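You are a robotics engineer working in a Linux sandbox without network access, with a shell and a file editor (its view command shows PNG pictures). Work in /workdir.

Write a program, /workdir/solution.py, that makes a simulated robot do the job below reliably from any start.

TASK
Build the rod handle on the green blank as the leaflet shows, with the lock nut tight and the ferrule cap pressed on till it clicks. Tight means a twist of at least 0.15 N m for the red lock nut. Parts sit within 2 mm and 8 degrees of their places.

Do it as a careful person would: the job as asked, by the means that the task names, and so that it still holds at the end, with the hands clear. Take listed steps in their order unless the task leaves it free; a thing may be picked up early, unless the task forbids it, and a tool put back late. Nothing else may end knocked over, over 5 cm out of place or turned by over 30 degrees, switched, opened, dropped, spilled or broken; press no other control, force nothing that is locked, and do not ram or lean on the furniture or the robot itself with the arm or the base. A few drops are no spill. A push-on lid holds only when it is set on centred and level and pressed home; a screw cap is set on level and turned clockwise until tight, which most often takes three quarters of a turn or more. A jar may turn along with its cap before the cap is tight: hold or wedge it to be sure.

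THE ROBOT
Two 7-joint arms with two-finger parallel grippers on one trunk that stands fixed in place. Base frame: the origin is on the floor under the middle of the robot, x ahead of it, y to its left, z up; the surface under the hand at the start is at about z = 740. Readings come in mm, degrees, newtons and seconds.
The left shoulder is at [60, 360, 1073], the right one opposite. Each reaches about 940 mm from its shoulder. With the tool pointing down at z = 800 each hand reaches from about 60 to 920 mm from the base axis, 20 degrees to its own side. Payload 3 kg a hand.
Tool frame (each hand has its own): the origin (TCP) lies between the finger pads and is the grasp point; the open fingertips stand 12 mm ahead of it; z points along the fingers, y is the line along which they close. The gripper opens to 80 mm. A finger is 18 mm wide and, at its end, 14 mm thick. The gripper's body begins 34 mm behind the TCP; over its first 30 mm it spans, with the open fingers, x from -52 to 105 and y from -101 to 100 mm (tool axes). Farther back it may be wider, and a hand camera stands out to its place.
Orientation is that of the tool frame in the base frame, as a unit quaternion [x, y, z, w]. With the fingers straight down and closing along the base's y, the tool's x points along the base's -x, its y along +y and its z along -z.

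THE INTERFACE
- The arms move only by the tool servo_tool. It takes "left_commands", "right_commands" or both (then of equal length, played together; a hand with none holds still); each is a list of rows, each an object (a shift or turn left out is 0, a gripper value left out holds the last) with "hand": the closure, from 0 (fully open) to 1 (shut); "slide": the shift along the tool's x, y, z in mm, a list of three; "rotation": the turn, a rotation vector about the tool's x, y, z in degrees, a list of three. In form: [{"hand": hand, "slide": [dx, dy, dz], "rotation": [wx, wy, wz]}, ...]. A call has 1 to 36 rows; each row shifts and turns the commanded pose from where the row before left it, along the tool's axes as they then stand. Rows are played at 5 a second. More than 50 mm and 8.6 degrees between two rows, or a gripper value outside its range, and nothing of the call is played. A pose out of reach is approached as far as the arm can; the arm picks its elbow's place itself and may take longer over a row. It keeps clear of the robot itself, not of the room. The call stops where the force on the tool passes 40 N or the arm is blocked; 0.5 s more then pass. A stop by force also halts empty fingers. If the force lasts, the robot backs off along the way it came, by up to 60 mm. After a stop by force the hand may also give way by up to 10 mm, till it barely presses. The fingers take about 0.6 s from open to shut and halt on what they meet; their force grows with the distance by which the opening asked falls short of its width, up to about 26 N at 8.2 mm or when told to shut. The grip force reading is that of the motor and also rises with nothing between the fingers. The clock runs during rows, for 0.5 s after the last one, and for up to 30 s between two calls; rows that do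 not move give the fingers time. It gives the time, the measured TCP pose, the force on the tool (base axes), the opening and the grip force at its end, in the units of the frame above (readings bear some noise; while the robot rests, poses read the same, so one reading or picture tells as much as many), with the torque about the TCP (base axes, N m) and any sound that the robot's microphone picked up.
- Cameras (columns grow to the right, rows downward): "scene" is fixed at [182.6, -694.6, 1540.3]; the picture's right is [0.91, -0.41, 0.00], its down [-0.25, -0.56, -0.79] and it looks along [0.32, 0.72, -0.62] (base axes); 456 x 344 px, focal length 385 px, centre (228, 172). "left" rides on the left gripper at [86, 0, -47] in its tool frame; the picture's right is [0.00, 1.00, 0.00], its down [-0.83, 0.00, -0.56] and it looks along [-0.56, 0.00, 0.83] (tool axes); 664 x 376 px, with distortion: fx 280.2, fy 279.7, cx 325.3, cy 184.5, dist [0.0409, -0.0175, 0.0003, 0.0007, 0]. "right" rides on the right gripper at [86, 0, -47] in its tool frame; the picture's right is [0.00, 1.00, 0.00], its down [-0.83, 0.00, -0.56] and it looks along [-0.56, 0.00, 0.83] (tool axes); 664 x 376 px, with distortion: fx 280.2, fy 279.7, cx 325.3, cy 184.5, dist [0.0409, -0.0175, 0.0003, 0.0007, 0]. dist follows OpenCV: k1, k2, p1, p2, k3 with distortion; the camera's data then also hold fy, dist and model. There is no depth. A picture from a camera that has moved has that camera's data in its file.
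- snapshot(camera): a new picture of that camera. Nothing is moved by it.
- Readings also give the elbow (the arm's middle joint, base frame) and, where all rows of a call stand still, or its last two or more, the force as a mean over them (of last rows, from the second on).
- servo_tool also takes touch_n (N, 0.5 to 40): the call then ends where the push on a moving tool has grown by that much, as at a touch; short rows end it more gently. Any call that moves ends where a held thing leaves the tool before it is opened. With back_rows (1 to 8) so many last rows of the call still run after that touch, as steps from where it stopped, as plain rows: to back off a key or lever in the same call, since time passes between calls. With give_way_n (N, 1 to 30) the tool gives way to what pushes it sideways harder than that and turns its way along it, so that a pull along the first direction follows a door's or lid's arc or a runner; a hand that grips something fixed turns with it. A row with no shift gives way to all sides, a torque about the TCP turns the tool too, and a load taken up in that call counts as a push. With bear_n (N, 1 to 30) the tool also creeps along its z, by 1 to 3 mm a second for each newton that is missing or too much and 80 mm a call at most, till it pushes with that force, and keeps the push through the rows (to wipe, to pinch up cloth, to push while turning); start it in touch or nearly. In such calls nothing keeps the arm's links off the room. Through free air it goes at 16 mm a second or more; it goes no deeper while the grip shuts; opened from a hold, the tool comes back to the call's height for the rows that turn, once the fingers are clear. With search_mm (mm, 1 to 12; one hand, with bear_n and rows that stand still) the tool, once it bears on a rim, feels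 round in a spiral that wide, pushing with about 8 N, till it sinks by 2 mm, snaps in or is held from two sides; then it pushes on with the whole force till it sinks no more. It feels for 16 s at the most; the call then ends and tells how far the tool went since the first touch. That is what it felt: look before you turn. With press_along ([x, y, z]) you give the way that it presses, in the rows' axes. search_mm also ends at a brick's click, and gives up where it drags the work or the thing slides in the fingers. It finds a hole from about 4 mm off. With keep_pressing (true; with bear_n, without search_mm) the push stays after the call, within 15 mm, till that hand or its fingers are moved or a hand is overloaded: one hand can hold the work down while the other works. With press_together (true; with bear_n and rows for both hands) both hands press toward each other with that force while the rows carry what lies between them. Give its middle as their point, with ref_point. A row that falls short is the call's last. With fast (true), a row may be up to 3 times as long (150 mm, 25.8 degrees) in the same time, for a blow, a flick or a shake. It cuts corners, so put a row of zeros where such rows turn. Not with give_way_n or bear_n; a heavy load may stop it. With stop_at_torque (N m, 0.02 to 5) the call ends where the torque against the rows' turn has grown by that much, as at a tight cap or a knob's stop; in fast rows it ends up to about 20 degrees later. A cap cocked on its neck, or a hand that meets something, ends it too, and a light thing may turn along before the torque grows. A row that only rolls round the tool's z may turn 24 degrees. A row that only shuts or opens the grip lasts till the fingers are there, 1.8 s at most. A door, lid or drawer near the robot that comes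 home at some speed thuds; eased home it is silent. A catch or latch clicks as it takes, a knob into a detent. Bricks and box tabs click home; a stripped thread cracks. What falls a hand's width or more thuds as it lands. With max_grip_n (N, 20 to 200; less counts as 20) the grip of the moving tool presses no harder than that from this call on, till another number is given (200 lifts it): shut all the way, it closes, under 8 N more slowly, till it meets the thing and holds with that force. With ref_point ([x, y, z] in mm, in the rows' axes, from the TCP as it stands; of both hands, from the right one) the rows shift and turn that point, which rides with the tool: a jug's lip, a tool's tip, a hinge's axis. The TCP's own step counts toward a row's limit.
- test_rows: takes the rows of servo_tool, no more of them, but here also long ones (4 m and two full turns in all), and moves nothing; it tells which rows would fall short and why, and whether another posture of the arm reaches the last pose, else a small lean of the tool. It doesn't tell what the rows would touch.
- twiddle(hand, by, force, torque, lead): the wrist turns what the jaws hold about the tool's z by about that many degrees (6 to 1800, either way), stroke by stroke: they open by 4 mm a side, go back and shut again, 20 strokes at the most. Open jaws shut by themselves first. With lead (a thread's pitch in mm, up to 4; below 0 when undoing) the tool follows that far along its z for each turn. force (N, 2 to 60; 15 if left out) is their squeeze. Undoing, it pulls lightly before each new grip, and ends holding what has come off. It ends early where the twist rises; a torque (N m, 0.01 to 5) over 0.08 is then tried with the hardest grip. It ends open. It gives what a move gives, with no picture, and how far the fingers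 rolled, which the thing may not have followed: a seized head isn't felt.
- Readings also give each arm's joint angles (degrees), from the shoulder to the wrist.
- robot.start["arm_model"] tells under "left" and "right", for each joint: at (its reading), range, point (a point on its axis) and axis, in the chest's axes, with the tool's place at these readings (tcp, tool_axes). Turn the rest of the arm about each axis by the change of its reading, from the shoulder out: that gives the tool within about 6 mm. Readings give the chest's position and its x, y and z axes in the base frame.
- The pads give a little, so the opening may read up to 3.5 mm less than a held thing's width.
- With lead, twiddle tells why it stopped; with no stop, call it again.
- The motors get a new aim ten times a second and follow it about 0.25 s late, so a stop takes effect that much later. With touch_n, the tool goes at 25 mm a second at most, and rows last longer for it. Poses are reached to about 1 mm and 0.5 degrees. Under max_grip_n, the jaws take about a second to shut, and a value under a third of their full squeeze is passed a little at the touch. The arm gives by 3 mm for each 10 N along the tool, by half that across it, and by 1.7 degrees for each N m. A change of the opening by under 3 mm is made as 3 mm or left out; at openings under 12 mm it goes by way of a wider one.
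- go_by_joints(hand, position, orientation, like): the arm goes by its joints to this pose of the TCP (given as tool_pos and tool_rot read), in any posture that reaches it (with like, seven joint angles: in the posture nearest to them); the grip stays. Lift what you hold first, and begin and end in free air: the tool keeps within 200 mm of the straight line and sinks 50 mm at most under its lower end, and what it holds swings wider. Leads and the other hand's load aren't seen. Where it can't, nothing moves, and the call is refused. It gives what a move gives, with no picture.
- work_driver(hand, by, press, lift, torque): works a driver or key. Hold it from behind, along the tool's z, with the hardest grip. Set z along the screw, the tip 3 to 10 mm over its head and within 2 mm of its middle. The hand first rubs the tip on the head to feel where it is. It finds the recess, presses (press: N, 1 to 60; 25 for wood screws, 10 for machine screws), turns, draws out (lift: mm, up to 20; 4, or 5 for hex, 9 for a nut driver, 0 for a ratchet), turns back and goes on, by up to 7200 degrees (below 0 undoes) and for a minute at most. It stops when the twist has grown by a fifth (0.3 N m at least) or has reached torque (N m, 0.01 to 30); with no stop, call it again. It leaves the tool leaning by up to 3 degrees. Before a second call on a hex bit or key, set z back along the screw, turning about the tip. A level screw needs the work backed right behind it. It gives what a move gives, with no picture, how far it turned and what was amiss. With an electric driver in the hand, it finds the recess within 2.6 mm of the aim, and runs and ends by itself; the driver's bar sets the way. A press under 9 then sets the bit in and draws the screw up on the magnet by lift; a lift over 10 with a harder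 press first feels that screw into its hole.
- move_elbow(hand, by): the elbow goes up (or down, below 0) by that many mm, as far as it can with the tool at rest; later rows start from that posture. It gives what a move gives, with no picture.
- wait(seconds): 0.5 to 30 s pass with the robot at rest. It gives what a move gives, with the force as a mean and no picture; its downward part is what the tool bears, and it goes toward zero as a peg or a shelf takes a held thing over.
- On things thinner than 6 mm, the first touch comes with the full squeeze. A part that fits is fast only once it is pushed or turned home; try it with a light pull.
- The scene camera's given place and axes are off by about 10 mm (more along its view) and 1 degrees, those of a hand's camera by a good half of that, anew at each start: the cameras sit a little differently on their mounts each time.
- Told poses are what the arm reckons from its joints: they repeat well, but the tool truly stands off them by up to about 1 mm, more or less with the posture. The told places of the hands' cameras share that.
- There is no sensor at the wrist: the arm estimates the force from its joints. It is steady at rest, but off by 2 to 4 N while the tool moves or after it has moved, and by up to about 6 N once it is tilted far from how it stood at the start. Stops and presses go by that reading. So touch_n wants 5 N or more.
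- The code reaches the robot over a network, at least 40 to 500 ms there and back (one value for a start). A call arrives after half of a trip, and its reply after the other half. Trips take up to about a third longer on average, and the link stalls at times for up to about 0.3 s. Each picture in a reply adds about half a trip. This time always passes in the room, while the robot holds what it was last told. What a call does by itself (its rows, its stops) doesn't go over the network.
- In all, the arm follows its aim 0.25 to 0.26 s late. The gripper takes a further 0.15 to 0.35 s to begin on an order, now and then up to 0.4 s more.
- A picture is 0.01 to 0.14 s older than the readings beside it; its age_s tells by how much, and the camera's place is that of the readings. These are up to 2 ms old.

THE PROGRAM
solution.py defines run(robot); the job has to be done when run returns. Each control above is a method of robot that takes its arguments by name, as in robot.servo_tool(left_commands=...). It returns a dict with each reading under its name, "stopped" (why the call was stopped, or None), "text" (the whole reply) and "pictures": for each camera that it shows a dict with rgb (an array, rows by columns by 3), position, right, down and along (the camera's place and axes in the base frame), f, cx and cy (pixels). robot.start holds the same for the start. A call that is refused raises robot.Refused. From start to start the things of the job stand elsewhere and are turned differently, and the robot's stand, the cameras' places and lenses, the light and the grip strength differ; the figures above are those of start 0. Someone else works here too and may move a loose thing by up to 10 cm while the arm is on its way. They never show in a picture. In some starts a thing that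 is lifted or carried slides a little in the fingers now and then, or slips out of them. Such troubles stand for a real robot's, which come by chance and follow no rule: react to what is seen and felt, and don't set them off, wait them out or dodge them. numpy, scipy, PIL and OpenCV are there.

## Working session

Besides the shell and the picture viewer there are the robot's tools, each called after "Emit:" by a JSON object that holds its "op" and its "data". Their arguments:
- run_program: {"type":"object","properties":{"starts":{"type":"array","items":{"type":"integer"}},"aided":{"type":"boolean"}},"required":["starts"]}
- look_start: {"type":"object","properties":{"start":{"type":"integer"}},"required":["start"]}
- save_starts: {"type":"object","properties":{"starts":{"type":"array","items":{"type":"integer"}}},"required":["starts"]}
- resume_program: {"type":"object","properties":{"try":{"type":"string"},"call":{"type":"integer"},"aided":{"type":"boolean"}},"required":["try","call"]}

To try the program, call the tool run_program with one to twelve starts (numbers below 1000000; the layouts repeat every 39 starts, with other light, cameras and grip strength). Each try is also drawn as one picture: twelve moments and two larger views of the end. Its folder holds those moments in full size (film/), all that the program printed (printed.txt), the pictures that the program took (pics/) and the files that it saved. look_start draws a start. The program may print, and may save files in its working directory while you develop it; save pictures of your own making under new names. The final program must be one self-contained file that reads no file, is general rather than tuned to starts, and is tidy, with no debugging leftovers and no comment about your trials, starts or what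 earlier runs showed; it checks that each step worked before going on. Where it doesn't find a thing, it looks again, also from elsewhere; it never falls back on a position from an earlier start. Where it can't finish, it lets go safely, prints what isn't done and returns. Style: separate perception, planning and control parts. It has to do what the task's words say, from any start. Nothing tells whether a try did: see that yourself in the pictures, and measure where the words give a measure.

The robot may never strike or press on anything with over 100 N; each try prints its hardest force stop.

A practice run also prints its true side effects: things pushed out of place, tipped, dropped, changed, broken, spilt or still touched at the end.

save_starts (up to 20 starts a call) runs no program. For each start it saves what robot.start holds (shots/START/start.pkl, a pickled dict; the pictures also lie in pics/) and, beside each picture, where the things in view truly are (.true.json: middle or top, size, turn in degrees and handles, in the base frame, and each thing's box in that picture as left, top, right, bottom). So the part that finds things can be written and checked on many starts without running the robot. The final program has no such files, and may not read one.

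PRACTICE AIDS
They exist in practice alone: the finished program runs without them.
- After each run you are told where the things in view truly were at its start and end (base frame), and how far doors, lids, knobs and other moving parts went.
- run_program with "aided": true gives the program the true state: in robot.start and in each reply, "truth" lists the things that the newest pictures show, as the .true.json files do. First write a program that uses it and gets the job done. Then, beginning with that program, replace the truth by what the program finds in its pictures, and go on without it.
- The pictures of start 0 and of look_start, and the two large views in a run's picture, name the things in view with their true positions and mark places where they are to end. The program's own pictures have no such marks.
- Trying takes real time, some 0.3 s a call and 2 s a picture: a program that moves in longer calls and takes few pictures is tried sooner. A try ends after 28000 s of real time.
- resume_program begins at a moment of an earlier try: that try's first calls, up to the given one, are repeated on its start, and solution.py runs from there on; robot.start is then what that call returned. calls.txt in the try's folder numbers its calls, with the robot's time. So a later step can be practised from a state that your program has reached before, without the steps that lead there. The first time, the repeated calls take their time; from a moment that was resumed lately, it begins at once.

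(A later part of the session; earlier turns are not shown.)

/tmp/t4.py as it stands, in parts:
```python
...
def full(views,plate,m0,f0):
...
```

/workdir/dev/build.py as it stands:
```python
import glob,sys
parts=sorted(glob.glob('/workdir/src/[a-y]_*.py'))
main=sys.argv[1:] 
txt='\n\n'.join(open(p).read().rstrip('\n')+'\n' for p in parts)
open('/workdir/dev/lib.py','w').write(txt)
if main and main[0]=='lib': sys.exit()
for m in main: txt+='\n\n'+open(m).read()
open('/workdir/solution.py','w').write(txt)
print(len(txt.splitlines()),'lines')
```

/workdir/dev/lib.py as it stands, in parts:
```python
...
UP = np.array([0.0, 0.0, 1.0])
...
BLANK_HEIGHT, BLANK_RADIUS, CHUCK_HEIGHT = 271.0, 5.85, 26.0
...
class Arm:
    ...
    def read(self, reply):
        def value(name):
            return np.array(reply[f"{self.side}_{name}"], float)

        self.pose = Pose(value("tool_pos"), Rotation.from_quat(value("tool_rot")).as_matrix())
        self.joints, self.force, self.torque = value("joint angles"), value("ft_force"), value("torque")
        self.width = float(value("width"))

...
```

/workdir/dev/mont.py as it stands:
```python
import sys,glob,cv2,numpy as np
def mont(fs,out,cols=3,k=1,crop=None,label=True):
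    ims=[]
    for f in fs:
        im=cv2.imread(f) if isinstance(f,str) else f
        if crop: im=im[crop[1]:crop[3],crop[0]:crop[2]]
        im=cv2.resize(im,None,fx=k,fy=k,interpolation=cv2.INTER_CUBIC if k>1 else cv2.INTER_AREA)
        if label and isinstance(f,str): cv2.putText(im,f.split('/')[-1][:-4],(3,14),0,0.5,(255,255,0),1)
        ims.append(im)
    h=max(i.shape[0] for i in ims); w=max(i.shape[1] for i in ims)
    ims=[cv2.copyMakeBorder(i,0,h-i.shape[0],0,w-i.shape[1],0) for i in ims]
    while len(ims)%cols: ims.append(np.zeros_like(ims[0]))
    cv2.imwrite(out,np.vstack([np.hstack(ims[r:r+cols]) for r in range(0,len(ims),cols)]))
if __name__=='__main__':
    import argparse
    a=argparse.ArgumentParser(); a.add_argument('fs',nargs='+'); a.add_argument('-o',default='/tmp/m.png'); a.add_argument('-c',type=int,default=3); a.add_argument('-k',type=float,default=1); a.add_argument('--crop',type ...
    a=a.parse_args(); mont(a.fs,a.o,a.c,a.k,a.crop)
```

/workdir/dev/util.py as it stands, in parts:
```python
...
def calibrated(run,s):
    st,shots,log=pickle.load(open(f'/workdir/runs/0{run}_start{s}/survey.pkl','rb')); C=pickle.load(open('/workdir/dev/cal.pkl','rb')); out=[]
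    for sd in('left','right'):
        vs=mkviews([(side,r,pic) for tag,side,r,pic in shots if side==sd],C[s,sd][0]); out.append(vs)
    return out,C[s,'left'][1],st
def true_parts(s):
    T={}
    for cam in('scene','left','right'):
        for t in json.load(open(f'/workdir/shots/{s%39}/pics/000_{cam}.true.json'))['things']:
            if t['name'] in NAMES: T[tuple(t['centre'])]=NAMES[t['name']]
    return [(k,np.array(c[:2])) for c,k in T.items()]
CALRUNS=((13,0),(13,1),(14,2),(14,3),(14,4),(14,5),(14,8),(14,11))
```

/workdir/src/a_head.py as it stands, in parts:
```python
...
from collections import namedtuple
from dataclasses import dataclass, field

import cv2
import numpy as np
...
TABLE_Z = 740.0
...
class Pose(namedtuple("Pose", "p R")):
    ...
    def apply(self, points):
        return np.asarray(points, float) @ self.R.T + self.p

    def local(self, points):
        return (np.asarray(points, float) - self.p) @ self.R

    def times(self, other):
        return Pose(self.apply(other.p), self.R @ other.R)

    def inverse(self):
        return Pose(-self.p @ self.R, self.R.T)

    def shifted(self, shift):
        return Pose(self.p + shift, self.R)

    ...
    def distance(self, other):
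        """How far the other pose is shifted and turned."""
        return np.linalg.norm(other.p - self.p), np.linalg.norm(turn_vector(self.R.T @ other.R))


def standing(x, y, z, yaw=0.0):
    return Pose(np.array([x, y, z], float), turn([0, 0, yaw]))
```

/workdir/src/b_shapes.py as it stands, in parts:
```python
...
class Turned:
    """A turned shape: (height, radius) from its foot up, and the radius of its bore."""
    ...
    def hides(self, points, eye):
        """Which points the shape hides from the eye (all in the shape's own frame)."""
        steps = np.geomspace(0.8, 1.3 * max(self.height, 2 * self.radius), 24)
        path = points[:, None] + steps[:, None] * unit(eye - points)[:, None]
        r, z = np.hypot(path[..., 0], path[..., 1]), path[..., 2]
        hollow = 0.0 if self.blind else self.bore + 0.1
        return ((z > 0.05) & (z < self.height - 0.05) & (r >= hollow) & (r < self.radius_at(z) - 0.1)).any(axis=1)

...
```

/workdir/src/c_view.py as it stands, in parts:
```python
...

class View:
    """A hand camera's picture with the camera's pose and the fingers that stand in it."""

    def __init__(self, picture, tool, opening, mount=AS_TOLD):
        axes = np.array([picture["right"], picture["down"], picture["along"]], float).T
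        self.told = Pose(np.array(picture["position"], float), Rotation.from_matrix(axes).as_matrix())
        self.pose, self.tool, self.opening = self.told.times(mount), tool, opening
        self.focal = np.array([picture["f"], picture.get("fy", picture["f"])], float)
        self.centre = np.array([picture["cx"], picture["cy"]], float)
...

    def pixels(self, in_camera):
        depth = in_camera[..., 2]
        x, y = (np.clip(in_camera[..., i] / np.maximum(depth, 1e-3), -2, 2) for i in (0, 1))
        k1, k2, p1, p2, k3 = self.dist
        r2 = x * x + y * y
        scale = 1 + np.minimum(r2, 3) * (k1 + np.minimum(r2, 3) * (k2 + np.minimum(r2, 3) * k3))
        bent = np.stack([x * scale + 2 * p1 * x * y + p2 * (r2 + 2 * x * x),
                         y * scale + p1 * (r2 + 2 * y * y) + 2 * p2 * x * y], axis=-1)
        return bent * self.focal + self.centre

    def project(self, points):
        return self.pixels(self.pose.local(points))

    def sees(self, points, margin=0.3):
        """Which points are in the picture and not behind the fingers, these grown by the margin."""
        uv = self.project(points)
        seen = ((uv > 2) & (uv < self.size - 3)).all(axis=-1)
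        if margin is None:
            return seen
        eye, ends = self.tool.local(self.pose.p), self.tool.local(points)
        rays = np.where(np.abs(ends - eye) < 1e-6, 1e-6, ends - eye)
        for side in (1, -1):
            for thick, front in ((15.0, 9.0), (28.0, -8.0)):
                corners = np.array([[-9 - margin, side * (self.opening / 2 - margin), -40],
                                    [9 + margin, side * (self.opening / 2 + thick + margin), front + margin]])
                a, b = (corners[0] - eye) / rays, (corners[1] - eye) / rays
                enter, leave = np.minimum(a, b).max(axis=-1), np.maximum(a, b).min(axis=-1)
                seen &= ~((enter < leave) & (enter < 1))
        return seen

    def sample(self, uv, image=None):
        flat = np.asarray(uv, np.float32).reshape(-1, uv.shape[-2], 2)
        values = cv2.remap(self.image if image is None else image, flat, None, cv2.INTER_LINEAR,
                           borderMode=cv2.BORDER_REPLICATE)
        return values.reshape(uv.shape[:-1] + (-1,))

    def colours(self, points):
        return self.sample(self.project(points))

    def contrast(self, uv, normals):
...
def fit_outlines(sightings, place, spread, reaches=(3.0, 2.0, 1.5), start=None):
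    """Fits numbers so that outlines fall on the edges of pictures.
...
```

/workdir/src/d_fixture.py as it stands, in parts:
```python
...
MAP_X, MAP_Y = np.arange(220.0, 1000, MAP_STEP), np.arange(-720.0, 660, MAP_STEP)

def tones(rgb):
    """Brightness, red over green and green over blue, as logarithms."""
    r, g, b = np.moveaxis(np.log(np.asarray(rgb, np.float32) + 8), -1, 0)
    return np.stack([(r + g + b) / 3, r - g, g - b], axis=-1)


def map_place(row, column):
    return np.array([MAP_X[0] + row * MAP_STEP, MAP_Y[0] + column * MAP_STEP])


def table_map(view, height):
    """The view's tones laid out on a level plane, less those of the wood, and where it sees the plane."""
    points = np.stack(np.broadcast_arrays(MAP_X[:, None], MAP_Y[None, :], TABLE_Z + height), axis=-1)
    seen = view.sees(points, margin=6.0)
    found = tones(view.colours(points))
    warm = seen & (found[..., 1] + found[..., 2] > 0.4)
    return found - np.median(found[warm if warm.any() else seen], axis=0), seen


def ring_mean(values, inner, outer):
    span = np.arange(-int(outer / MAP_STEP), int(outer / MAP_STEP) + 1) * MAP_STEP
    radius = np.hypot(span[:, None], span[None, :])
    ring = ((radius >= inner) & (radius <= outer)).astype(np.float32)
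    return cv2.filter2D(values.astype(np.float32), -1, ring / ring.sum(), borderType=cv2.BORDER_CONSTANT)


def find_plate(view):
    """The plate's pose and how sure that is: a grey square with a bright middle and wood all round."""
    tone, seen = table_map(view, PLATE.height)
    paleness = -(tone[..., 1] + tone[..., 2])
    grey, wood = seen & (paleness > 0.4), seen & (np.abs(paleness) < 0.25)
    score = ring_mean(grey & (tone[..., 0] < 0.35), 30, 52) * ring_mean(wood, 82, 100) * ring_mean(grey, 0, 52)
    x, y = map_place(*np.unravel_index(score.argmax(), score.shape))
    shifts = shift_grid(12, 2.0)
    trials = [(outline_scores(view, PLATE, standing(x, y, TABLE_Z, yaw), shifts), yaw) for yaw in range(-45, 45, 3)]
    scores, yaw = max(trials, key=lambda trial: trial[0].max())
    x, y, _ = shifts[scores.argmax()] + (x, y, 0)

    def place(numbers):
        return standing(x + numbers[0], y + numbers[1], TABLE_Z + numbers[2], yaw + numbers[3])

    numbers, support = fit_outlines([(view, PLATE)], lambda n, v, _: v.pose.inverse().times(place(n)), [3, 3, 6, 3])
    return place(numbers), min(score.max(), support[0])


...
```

View /tmp/m.png

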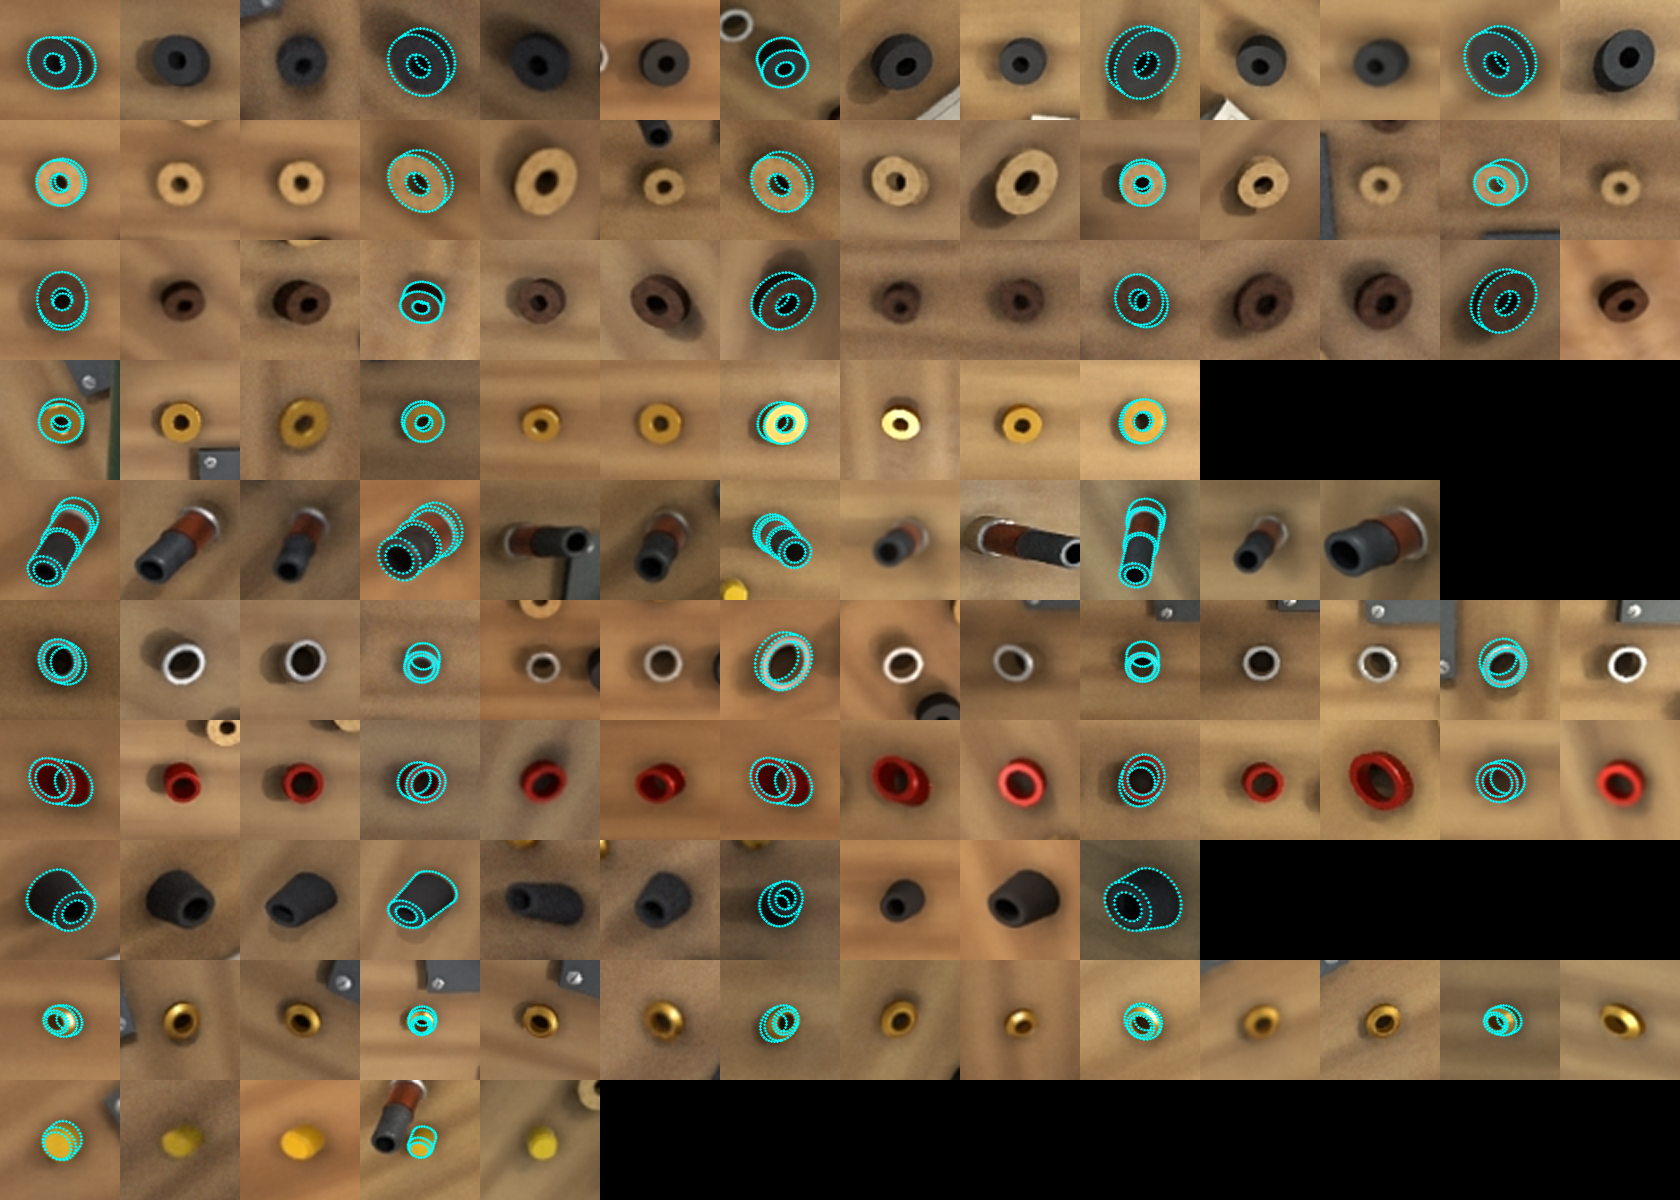

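```bash
cd /workdir && cat >> src/b_shapes.py <<'E'


@dataclass(frozen=True)
class Kind:
    """A kind of part.

    tone and leeway: the colour of its top against the table's wood (see tones) and how much that varies;
    hold: the height of the grip over its foot; rise: how much it adds to the handle.
    """
    name: str
    shape: Turned
    tone: tuple
    leeway: tuple
    hold: float
    rise: float
    shiny: bool = False


CORK = Turned(((0, 16), (12.7, 16)), 6.5)
BUTT = Kind("rubber butt ring", Turned(((0, 17), (18, 17)), 6.5), (-0.63, -0.21, -0.32), (0.3, 0.1, 0.13), 16, 18)
PALE = Kind("pale cork ring", CORK, (0.23, -0.03, 0.07), (0.17, 0.07, 0.12), 14.5, 12.7)
DARK = Kind("dark cork ring", CORK, (-0.63, 0.11, -0.06), (0.3, 0.1, 0.12), 14.5, 12.7)
TRIM = Kind("gold trim ring", Turned(((0, 15), (8, 15)), 6.5), (0, 0.04, 0.54), (0.45, 0.12, 0.2), 14.5, 8, True)
SEAT = Kind("reel seat", Turned(((0, 13.5), (12, 13.5), (12.01, 11.5), (42, 11.5), (42.01, 9.75), (74, 9.75)), 6.5),
            (-0.5, -0.15, -0.25), (0.45, 0.12, 0.15), 60, 42, True)
HOOD = Kind("sliding hood", Turned(((0, 13.5), (13, 13.5)), 10.4), (0.3, -0.19, -0.27), (0.45, 0.1, 0.15), 14.5, 13, True)
NUT = Kind("red lock nut", Turned(((0, 14), (13, 14)), 10.2), (-0.6, 0.85, -0.05), (0.6, 0.35, 0.22), 14.5, 19)
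GRIP = Kind("tapered fore grip", Turned(((0, 14.5), (34, 11)), 6.5), (-0.64, -0.17, -0.28), (0.3, 0.11, 0.14), 22, 34)
CHECK = Kind("winding check", Turned(((0, 11), (4.5, 11), (9, 8.3)), 6.5), (-0.2, 0.07, 0.45), (0.5, 0.13, 0.24), 14.5, 9)
CAP = Kind("yellow ferrule cap", Turned(((0, 9.5), (14, 9.5), (18, 7.8)), 6.2, blind=True),
           (0.08, -0.04, 0.96), (0.35, 0.1, 0.25), 17, 0)
LEAFLET_ORDER = (BUTT, PALE, DARK, PALE, PALE, DARK, PALE, TRIM, SEAT, HOOD, NUT, GRIP, CHECK, CAP)
KINDS = tuple(dict.fromkeys(LEAFLET_ORDER))
E
python3 - <<'E'
s=open('/workdir/src/d_fixture.py').read()
a=s.index("def tones(rgb)"); b=s.index("def map_place")
tones=s[a:b]; s=s[:a]+s[b:]
s=s.replace('''    """The view's tones laid out on a level plane, less those of the wood, and where it sees the plane."""
    points = np.stack(np.broadcast_arrays(MAP_X[:, None], MAP_Y[None, :], TABLE_Z + height), axis=-1)
    seen = view.sees(points, margin=6.0)
    found = tones(view.colours(points))
    warm = seen & (found[..., 1] + found[..., 2] > 0.4)
    return found - np.median(found[warm if warm.any() else seen], axis=0), seen
''','''    """The view's tones laid out on a level plane over the table, and where it sees that plane."""
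    points = np.stack(np.broadcast_arrays(MAP_X[:, None], MAP_Y[None, :], TABLE_Z + height), axis=-1).astype(np.float32)
    uv = view.project(points)
    return view.sample(uv, view.tones), view.sample(uv, view.uncovered)[..., 0] > 0.99
''')
s=s.replace("    paleness = -(tone[..., 1] + tone[..., 2])\n    grey, wood = seen & (paleness > 0.4), seen & (np.abs(paleness) < 0.25)","    grey, wood = seen & (paleness(tone) > 0.36), seen & (np.abs(paleness(tone)) < 0.22)")
open('/workdir/src/d_fixture.py','w').write(s)
s=open('/workdir/src/c_view.py').read()
s=s.replace("class View:",tones+'''def paleness(tone):
    return -(tone[..., 1] + tone[..., 2])


class View:''')
s=s.replace("    def pixels(self, in_camera):",'''    @cached_property
    def tones(self):
        """Each pixel's tones less those of the wood around it."""
        found = tones(self.image)
        coarse = cv2.resize(found, None, fx=0.25, fy=0.25, interpolation=cv2.INTER_AREA)
        warm = paleness(coarse) < -0.35
        usual = np.median(coarse[warm] if warm.any() else coarse.reshape(-1, 3), axis=0)
        wood = (np.abs(coarse - usual) < (0.6, 0.1, 0.13)).all(axis=2).astype(np.float32)[..., None]
        total, share = cv2.GaussianBlur(wood * coarse, (0, 0), 8), cv2.GaussianBlur(wood, (0, 0), 8)[..., None]
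        return found - cv2.resize((total + 0.02 * usual) / (share + 0.02), tuple(self.size))

    @cached_property
    def uncovered(self):
        """1 at the pixels that lie well clear of the fingers and of the picture's rim, else 0."""
        mask = np.pad(np.ones(self.size[::-1] - 4, np.float32), 2)
        for low, high in self.fingers(4.0):
            corners = self.tool.apply(np.where(list(np.ndindex(2, 2, 2)), high, low))
            cv2.fillConvexPoly(mask, cv2.convexHull(self.project(corners).astype(np.int32)), 0)
        return mask

    def fingers(self, margin):
        """Opposite corners of the boxes that hold the fingers, in the tool's frame."""
        return [np.array([[-9 - margin, side * (self.opening / 2 - margin), -34],
                          [9 + margin, side * (self.opening / 2 + thick + margin), front + margin]])
                for side in (1, -1) for thick, front in ((15.0, 9.0), (28.0, -8.0))]

    def pixels(self, in_camera):''')
a=s.index("        for side in (1, -1):\n            for thick"); b=s.index("        return seen\n\n    def sample")
s=s[:a]+'''        for corners in self.fingers(margin):
            a, b = (corners[0] - eye) / rays, (corners[1] - eye) / rays
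            enter, leave = np.minimum(a, b).max(axis=-1), np.maximum(a, b).min(axis=-1)
            seen &= ~((enter < leave) & (enter < 1))
'''+s[b:]
s=s.replace('''    def colours(self, points):
        return self.sample(self.project(points))
''','''    def tones_at(self, points):
        return self.sample(self.project(points), self.tones)
''')
open('/workdir/src/c_view.py','w').write(s)
s=open('/workdir/src/a_head.py').read()
s=s.replace("from dataclasses import dataclass, field\n","from dataclasses import dataclass, field\nfrom functools import cached_property\n")
open('/workdir/src/a_head.py','w').write(s)
E
cat > src/e_parts.py <<'E'
# ======================================================================================
# Perception: the loose parts
# ======================================================================================

Part = namedtuple("Part", "kind pose score")
PART_SCORE = 0.3


def circle(radius, z, count=24):
    angle = np.linspace(0, 2 * np.pi, count, endpoint=False)
    return np.c_[radius * np.cos(angle), radius * np.sin(angle), np.full(count, z)]


def likeness(kind, tone):
    """From 0 to 1, how much tones look like the kind's top."""
    match = np.exp(-0.5 * (((tone - np.float32(kind.tone)) / np.float32(kind.leeway)) ** 2).sum(axis=-1))
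    return np.maximum(match, 0.8 * np.clip((tone[..., 0] - 0.35) / 0.15, 0, 1)) if kind.shiny else match


def darkness(tone):
    return np.clip((-tone[..., 0] - 0.2) / 0.7, 0, 1)


def woodness(tone):
    """From 0 to 1, how much tones look like wood, lit or in shade."""
    return np.exp(-0.5 * ((tone[..., 1:] / (0.09, 0.14)) ** 2).sum(axis=-1)) * np.clip((tone[..., 0] + 1.1) / 0.5, 0, 1)


def top_radii(shape):
    """The radii between which a part's top shows its own colour."""
    outer, inner = shape.profile[-1][1], 0.0 if shape.blind else shape.bore
    return inner + 0.3 * (outer - inner), inner + 0.75 * (outer - inner)


def likely_places(view, kinds):
    """Where the view shows a ring of some kind's colour and size, with a dark hole if it has one."""
    maps = {height: table_map(view, height) for height in {round(kind.shape.height) for kind in kinds}}
    for kind in kinds:
        tone, seen = maps[round(kind.shape.height)]
        like, (inner, outer), rim = likeness(kind, tone) * seen, top_radii(kind.shape), kind.shape.radius
        score = ring_mean(like, inner - 0.8, outer + 0.8) * ring_mean(woodness(tone) * seen, rim + 4, rim + 12)
        if not kind.shape.blind:
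            score *= ring_mean(darkness(tone), 0, 3)
        rows, columns = np.nonzero((score == cv2.dilate(score, np.ones((13, 13)))) & (score > 0.04))
        for i in np.argsort(-score[rows, columns])[:LEAFLET_ORDER.count(kind) + 3]:
            yield kind, standing(*map_place(rows[i], columns[i]), TABLE_Z)


def colour_score(view, kind, pose):
    """From 0 to 1, how well the colours at and around a standing part agree with its kind."""
    shape = kind.shape
    top = np.vstack([circle(radius, shape.height) for radius in top_radii(shape)])
    score = np.sqrt(np.mean(likeness(kind, view.tones_at(pose.apply(top)))))
    if not shape.blind:
        score *= 0.2 + 0.8 * np.max(darkness(view.tones_at(pose.apply(circle(0.5 * shape.bore, shape.height, 8)))))
    around = np.vstack([circle(r + 4.5, z) for z, r in (shape.profile[0], shape.profile[-1])])
    eye = pose.local(view.pose.p)
    grown = Turned(tuple((z, r + 3) for z, r in shape.profile))
    around = around[~grown.hides(around, eye) & ~grown.hides(around, 2 * around - eye)]
    return score * (0.3 + 0.7 * np.mean(woodness(view.tones_at(pose.apply(around))))) if len(around) else score


def shows_part(view, kind, pose):
    shape = kind.shape
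    return view.sees(pose.apply(np.vstack([circle(shape.radius, z, 6) for z in (0, shape.height)])), 3.0).all()


def measure_part(views, kind, pose, reaches=(2.5, 1.5)):
    """A standing part near the pose, fitted to the views that show it, and scored by the best two."""
    views = [view for view in views if shows_part(view, kind, pose)]
    if not views:
        return Part(kind, pose, 0.0)
    shift, support = fit_outlines([(view, kind.shape) for view in views],
                                  lambda n, view, _: view.pose.inverse().times(pose.shifted([n[0], n[1], 0])), [3, 3], reaches)
    pose = pose.shifted([*shift, 0])
    scores = sorted(share * colour_score(view, kind, pose) for view, share in zip(views, support))
    return Part(kind, pose, float(np.mean(scores[-2:])))


def find_parts(views, kinds=KINDS):
    """The standing parts that the views show, likeliest first; of two at one place only the likelier."""
    tried = []
    for view in views:
        for kind, pose in likely_places(view, kinds):
            if not any(part.kind is kind and part.pose.distance(pose)[0] < 4 for part in tried):
                tried.append(measure_part(views, kind, pose))
    parts = []
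    for part in sorted(tried, key=lambda part: -part.score):
        if part.score > 0.5 * PART_SCORE and all(np.linalg.norm(part.pose.p - other.pose.p) > 19 for other in parts):
            parts.append(part)
    return parts
E
sed -i 's/        steps = np.geomspace(0.8, 1.3 \* max/        steps = np.geomspace(0.8, 1.3 * max/' src/b_shapes.py
python3 dev/build.py lib; cat >> dev/util.py <<'E'
KN=dict(zip('butt pale dark trim seat hood nut grip check cap'.split(),KINDS)); NK={v.name:k for k,v in KN.items()}
def report(parts,T,tag=''):
    ok=[];bad=[];left=list(T)
    for p in parts:
        m=[t for t in left if t[0]==NK[p.kind.name] and np.linalg.norm(t[1]-p.pose.p[:2])<7]
        if m: left=[t for t in left if t is not m[0]]; ok.append((round(p.score,2),m[0][0],round(float(np.linalg.norm(m[0][1]-p.pose.p[:2])),1)))
        else: bad.append((round(p.score,2),NK[p.kind.name],*map(int,p.pose.p[:2])))
    print(tag,'low',sorted(ok)[:3],'maxerr',max([o[2] for o in ok]+[0]),'false',bad[:4],'MISSED' if left else '',left or '')
E
cat > /tmp/t11.py <<'E'
from util import *
for run,s in CALRUNS:
    vv,foot,st=calibrated(run,s); t=time.time()
    parts=find_parts(vv[0][:2]+vv[1][:2]); report(parts,true_parts(s),f'{s} {time.time()-t:.1f}s')
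E
dev/py /tmp/t11.py
```

```text
0 3.4s low [(0.36, 'check', 1.5), (0.4, 'seat', 0.5), (0.44, 'cap', 0.7)] maxerr 1.5 false [(0.24, 'seat', 613, -312)]  
1 3.2s low [(0.27, 'cap', 2.0), (0.44, 'seat', 0.9), (0.47, 'butt', 0.6)] maxerr 2.2 false [(0.25, 'seat', 470, -416), (0.16, 'grip', 545, -376)]  
2 3.3s low [(0.26, 'cap', 1.9), (0.32, 'grip', 3.1), (0.4, 'butt', 1.6)] maxerr 3.1 false [(0.16, 'seat', 617, -108)]  
3 3.0s low [(0.39, 'seat', 1.5), (0.42, 'check', 2.2), (0.5, 'cap', 1.7)] maxerr 2.4 false []  
4 3.0s low [(0.26, 'cap', 2.2), (0.37, 'check', 0.7), (0.45, 'seat', 1.1)] maxerr 2.2 false [(0.27, 'seat', 820, -359), (0.27, 'grip', 762, -515)]  
5 3.1s low [(0.4, 'check', 1.6), (0.47, 'cap', 1.5), (0.47, 'seat', 0.8)] maxerr 1.7 false []  
8 3.0s low [(0.4, 'seat', 1.0), (0.43, 'check', 1.0), (0.52, 'butt', 1.1)] maxerr 2.2 false []  
11 2.9s low [(0.29, 'cap', 0.7), (0.41, 'check', 0.3), (0.46, 'hood', 1.8)] maxerr 1.8 false [(0.16, 'seat', 828, -230)]  
```

```bash
cd /workdir && python3 - <<'E'
s=open('/workdir/src/c_view.py').read()
s=s.replace('''        for low, high in self.fingers(4.0):
            corners = self.tool.apply(np.where(list(np.ndindex(2, 2, 2)), high, low))
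            cv2.fillConvexPoly(mask, cv2.convexHull(self.project(corners).astype(np.int32)), 0)
        return mask
''','''        for low, high in self.fingers(4.0):
            self.cover(self.tool.apply(np.where(list(np.ndindex(2, 2, 2)), high, low)), mask)
        return mask

    def cover(self, points, mask=None):
        """Marks the pixels as covered that a convex thing with these corners takes up."""
        points = points[self.pose.local(points)[:, 2] > 15]
        if len(points):
            hull = cv2.convexHull(self.project(points).astype(np.int32))
            cv2.fillConvexPoly(self.uncovered if mask is None else mask, hull, 0)
''').replace("1 at the pixels that lie well clear of the fingers and of the picture's rim, else 0.","1 at the pixels that lie clear of the fingers, of the picture's rim and of what was covered, else 0.")
open('/workdir/src/c_view.py','w').write(s)
s=open('/workdir/src/e_parts.py').read()
s=s.replace('''    shape = kind.shape
    return view.sees(pose.apply(np.vstack([circle(shape.radius, z, 6) for z in (0, shape.height)])), 3.0).all()
''','''    points = pose.apply(np.vstack([circle(r, z, 8) for z, r in (kind.shape.profile[0], kind.shape.profile[-1])]))
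    return view.sample(view.project(points), view.uncovered).mean() > 0.8
''')
s=s.replace("sorted(share * colour_score","sorted(np.sqrt(share) * colour_score").replace("PART_SCORE = 0.3","PART_SCORE = 0.36")
a=s.index("    parts = []\n    for part in sorted")
s=s[:a]+'''    parts = []
    for part in sorted(tried, key=lambda part: -part.score):
        if part.score > 0.7 * PART_SCORE and not any(explains(better, part, views) for better in parts):
            parts.append(part)
    return parts


def explains(better, part, views):
    """Whether a part may be no more than another reading of a better one."""
    if np.linalg.norm(part.pose.p - better.pose.p) < 19:
        return True
    tops = np.array([thing.pose.apply(thing.kind.shape.height * UP) for thing in (better, part)])
    in_line = any(shows_part(view, part.kind, part.pose) and np.linalg.norm(np.subtract(*view.project(tops))) < 7
                  for view in views)
    return in_line and part.score < max(PART_SCORE, 0.75 * better.score)


def cover_fixture(view, foot, built):
    """Keeps the blank, and what is built on it up to that height, out of the search for parts."""
    for radius, low, high in ((24, 8, CHUCK_HEIGHT), (18, CHUCK_HEIGHT, built), (7.5, built, BLANK_HEIGHT)):
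        for z0, z1 in zip(np.linspace(low, high, 5), np.linspace(low, high, 5)[1:]):
            view.cover(foot.apply(np.vstack([circle(radius, z, 12) for z in (z0, z1)])))


def find_backdrop(views, foot):
    """The map's cells at and behind the foot of whatever stands pale and wide at the back: leaflets and the wall."""
    behind = np.zeros((len(MAP_X), len(MAP_Y)), np.uint8)
    for view in views:
        tone, seen = table_map(view, 0.0)
        pale = seen & (paleness(tone) > 0.3) & (MAP_X[:, None] > foot.p[0] + 70)
        pale = cv2.morphologyEx(pale.astype(np.uint8), cv2.MORPH_OPEN, np.ones((2, 27), np.uint8))
        behind |= cv2.dilate(pale, np.ones((1, 11), np.uint8))
    return np.maximum.accumulate(behind, axis=0) > 0
'''
open('/workdir/src/e_parts.py','w').write(s)
E
python3 dev/build.py lib; cat > /tmp/t11.py <<'E'
from util import *
ims=[]
for run,s in CALRUNS:
    vv,foot,st=calibrated(run,s); t=time.time(); vs=vv[0][:2]+vv[1][:2]
    for v in vs: cover_fixture(v,foot,26)
    parts=find_parts(vs); report(parts,true_parts(s),f'{s} {time.time()-t:.1f}s')
    b=find_backdrop(vv[0][:5]+vv[1][:5],foot)
    acc=0;n=1e-6
    for v in vs:
        P=np.stack(np.broadcast_arrays(MAP_X[:,None],MAP_Y[None,:],740.),-1); uv=v.project(P); m=v.sample(uv,v.uncovered); acc=acc+m*v.sample(uv); n=n+m
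    im=np.ascontiguousarray((acc/n).astype(np.uint8)[:,:,::-1]); e=b^np.roll(b,1,0)|b^np.roll(b,1,1); im[e]=(0,0,255)
    for p in parts: cv2.circle(im,(int((p.pose.p[1]-MAP_Y[0])/2),int((p.pose.p[0]-MAP_X[0])/2)),10,(0,255,0),1)
    ims.append(im[::-1,::-1].copy())
mont(ims,'/tmp/m.png',3,0.9,label=False)
E
dev/py /tmp/t11.py
```

```text
0 3.3s low [(0.56, 'check', 1.5), (0.58, 'seat', 0.5), (0.63, 'cap', 0.7)] maxerr 1.5 false [(0.27, 'dark', 672, 228), (0.27, 'dark', 555, 156)]  
1 3.1s low [(0.47, 'cap', 2.0), (0.55, 'seat', 0.8), (0.64, 'butt', 0.6)] maxerr 2.2 false []  
2 3.2s low [(0.46, 'cap', 1.9), (0.51, 'grip', 3.1), (0.59, 'butt', 1.6)] maxerr 3.1 false []  
3 3.1s low [(0.53, 'seat', 1.5), (0.62, 'check', 2.2), (0.62, 'grip', 1.5)] maxerr 2.4 false [(0.26, 'dark', 765, 472)]  
4 3.0s low [(0.45, 'cap', 2.2), (0.56, 'check', 0.7), (0.61, 'seat', 1.1)] maxerr 2.2 false [(0.26, 'dark', 615, 223)]  
5 3.0s low [(0.57, 'check', 2.7), (0.62, 'seat', 0.8), (0.64, 'cap', 1.5)] maxerr 2.7 false [(0.26, 'dark', 792, 269)]  
8 3.1s low [(0.57, 'seat', 1.0), (0.6, 'check', 1.0), (0.67, 'grip', 1.5)] maxerr 2.2 false [(0.28, 'dark', 784, 66)]  
11 2.9s low [(0.6, 'check', 0.3), (0.62, 'seat', 0.9), (0.63, 'hood', 1.8)] maxerr 1.8 false []  
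```

View /tmp/m.png

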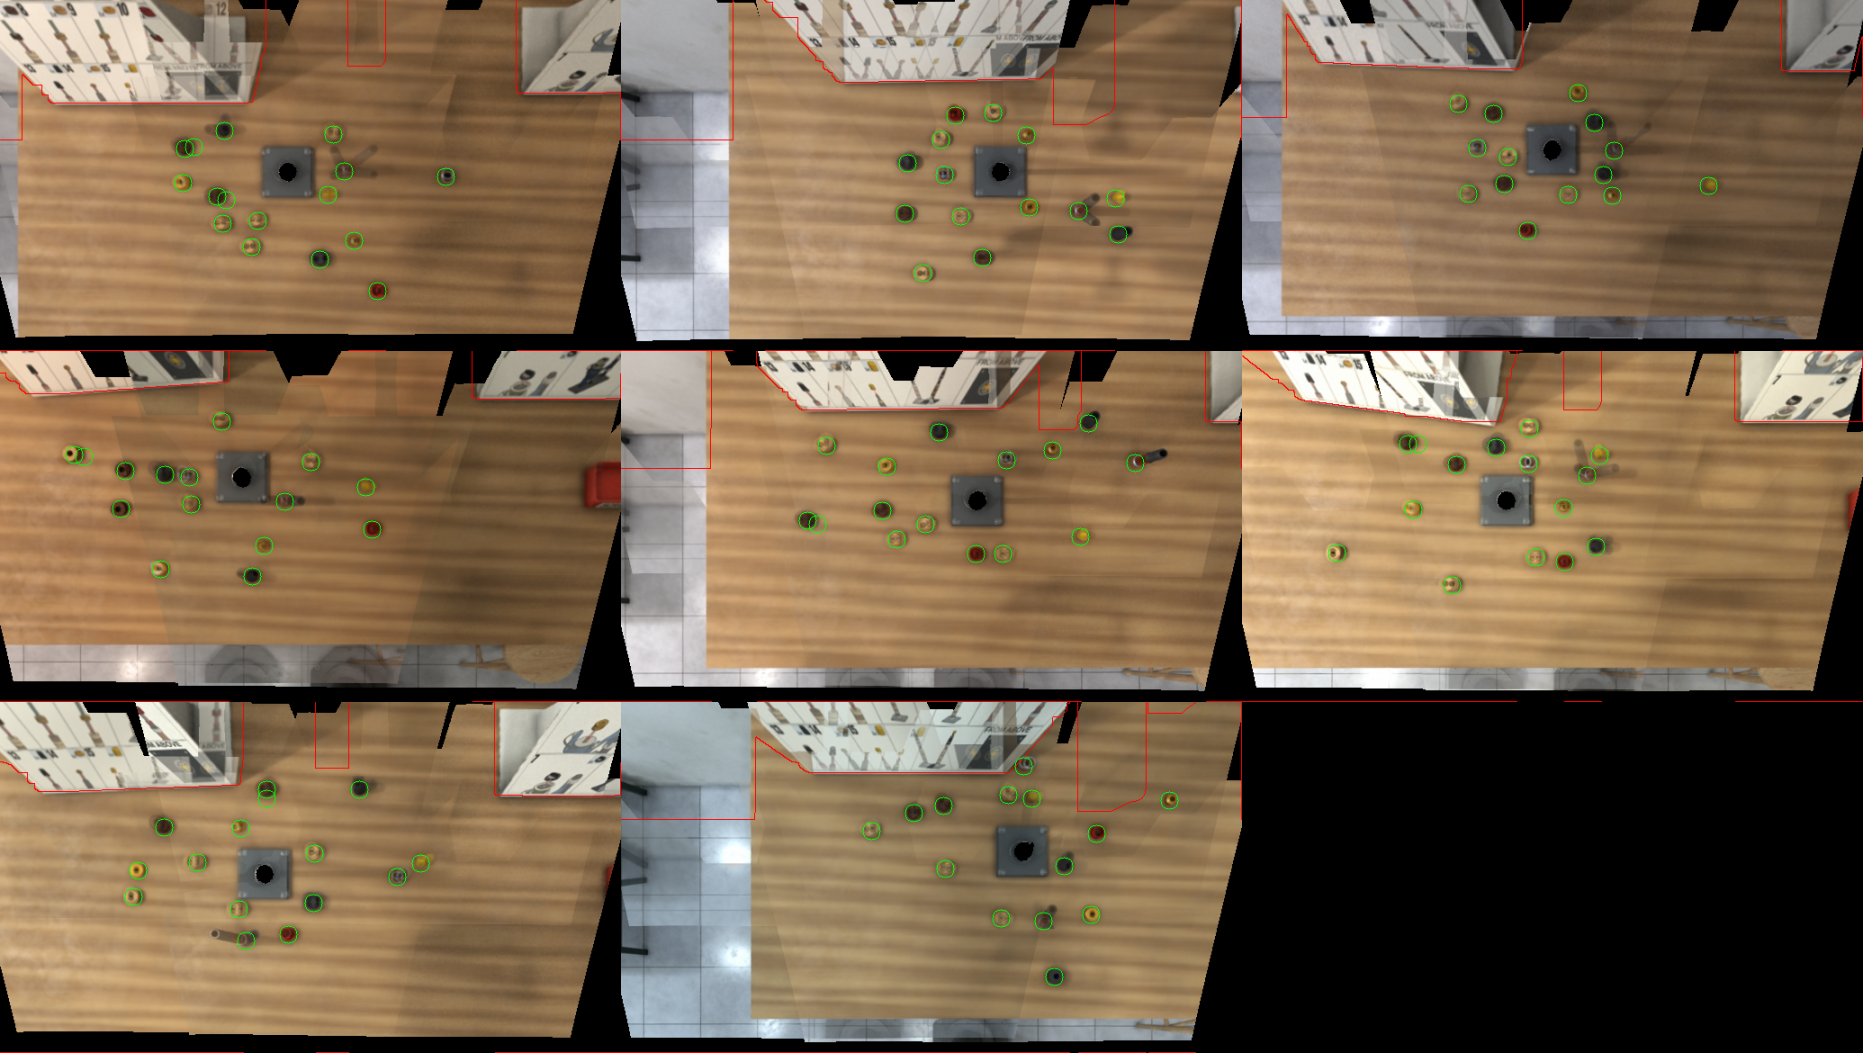

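```bash
cd /workdir && python3 - <<'E'
s=open('/workdir/src/e_parts.py').read()
s=s.replace("better.pose.p) < 19:","better.pose.p) < part.kind.shape.radius + better.kind.shape.radius - 4:")
a=s.index("    behind = np.zeros((len(MAP_X)")
s=s[:a]+'''    pale, wood = np.zeros((2, len(MAP_X), len(MAP_Y)), bool)
    for view in views:
        tone, seen = table_map(view, 0.0)
        pale |= seen & (paleness(tone) > 0.3)
        wood |= seen & (woodness(tone) > 0.5)
    standing_there = (pale & ~wood & (MAP_X[:, None] > foot.p[0] + 70)).astype(np.uint8)
    standing_there = cv2.morphologyEx(standing_there, cv2.MORPH_OPEN, np.ones((2, 27), np.uint8))
    return np.maximum.accumulate(cv2.dilate(standing_there, np.ones((3, 5), np.uint8)), axis=0) > 0
'''
open('/workdir/src/e_parts.py','w').write(s)
s=open('/tmp/t11.py').read()
s=s.replace("for v in vs: cover","for v in vv[0]+vv[1]: cover").replace("3,0.9","4,0.6")
open('/tmp/t11.py','w').write(s)
E
python3 dev/build.py lib; dev/py /tmp/t11.py | cut -c1-20,70-; cp /tmp/m.png /tmp/a.png; python3 dev/mont.py runs/010_start0/pics/{492,511,512,531,532,529}*.png -c 3 -k 0.83; python3 -c "
import cv2,numpy as np
a=cv2.imread('/tmp/a.png');b=cv2.imread('/tmp/m.png');w=min(a.shape[1],b.shape[1]);cv2.imwrite('/tmp/m.png',np.vstack([a[:,:w],b[:,:w]]))"
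```

```text
0 3.1s low [(0.56, '0.7)] maxerr 1.5 false []  
1 3.1s low [(0.47, '.6)] maxerr 2.2 false []  
2 3.0s low [(0.46, '.6)] maxerr 3.1 false []  
3 3.0s low [(0.53, ' 1.5)] maxerr 2.4 false []  
4 2.9s low [(0.45, '1.1)] maxerr 2.2 false []  
5 3.1s low [(0.57, '1.5)] maxerr 2.7 false []  
8 2.9s low [(0.57, '1.5)] maxerr 2.2 false []  
11 2.9s low [(0.6, ' 1.8)] maxerr 1.8 false []  
```

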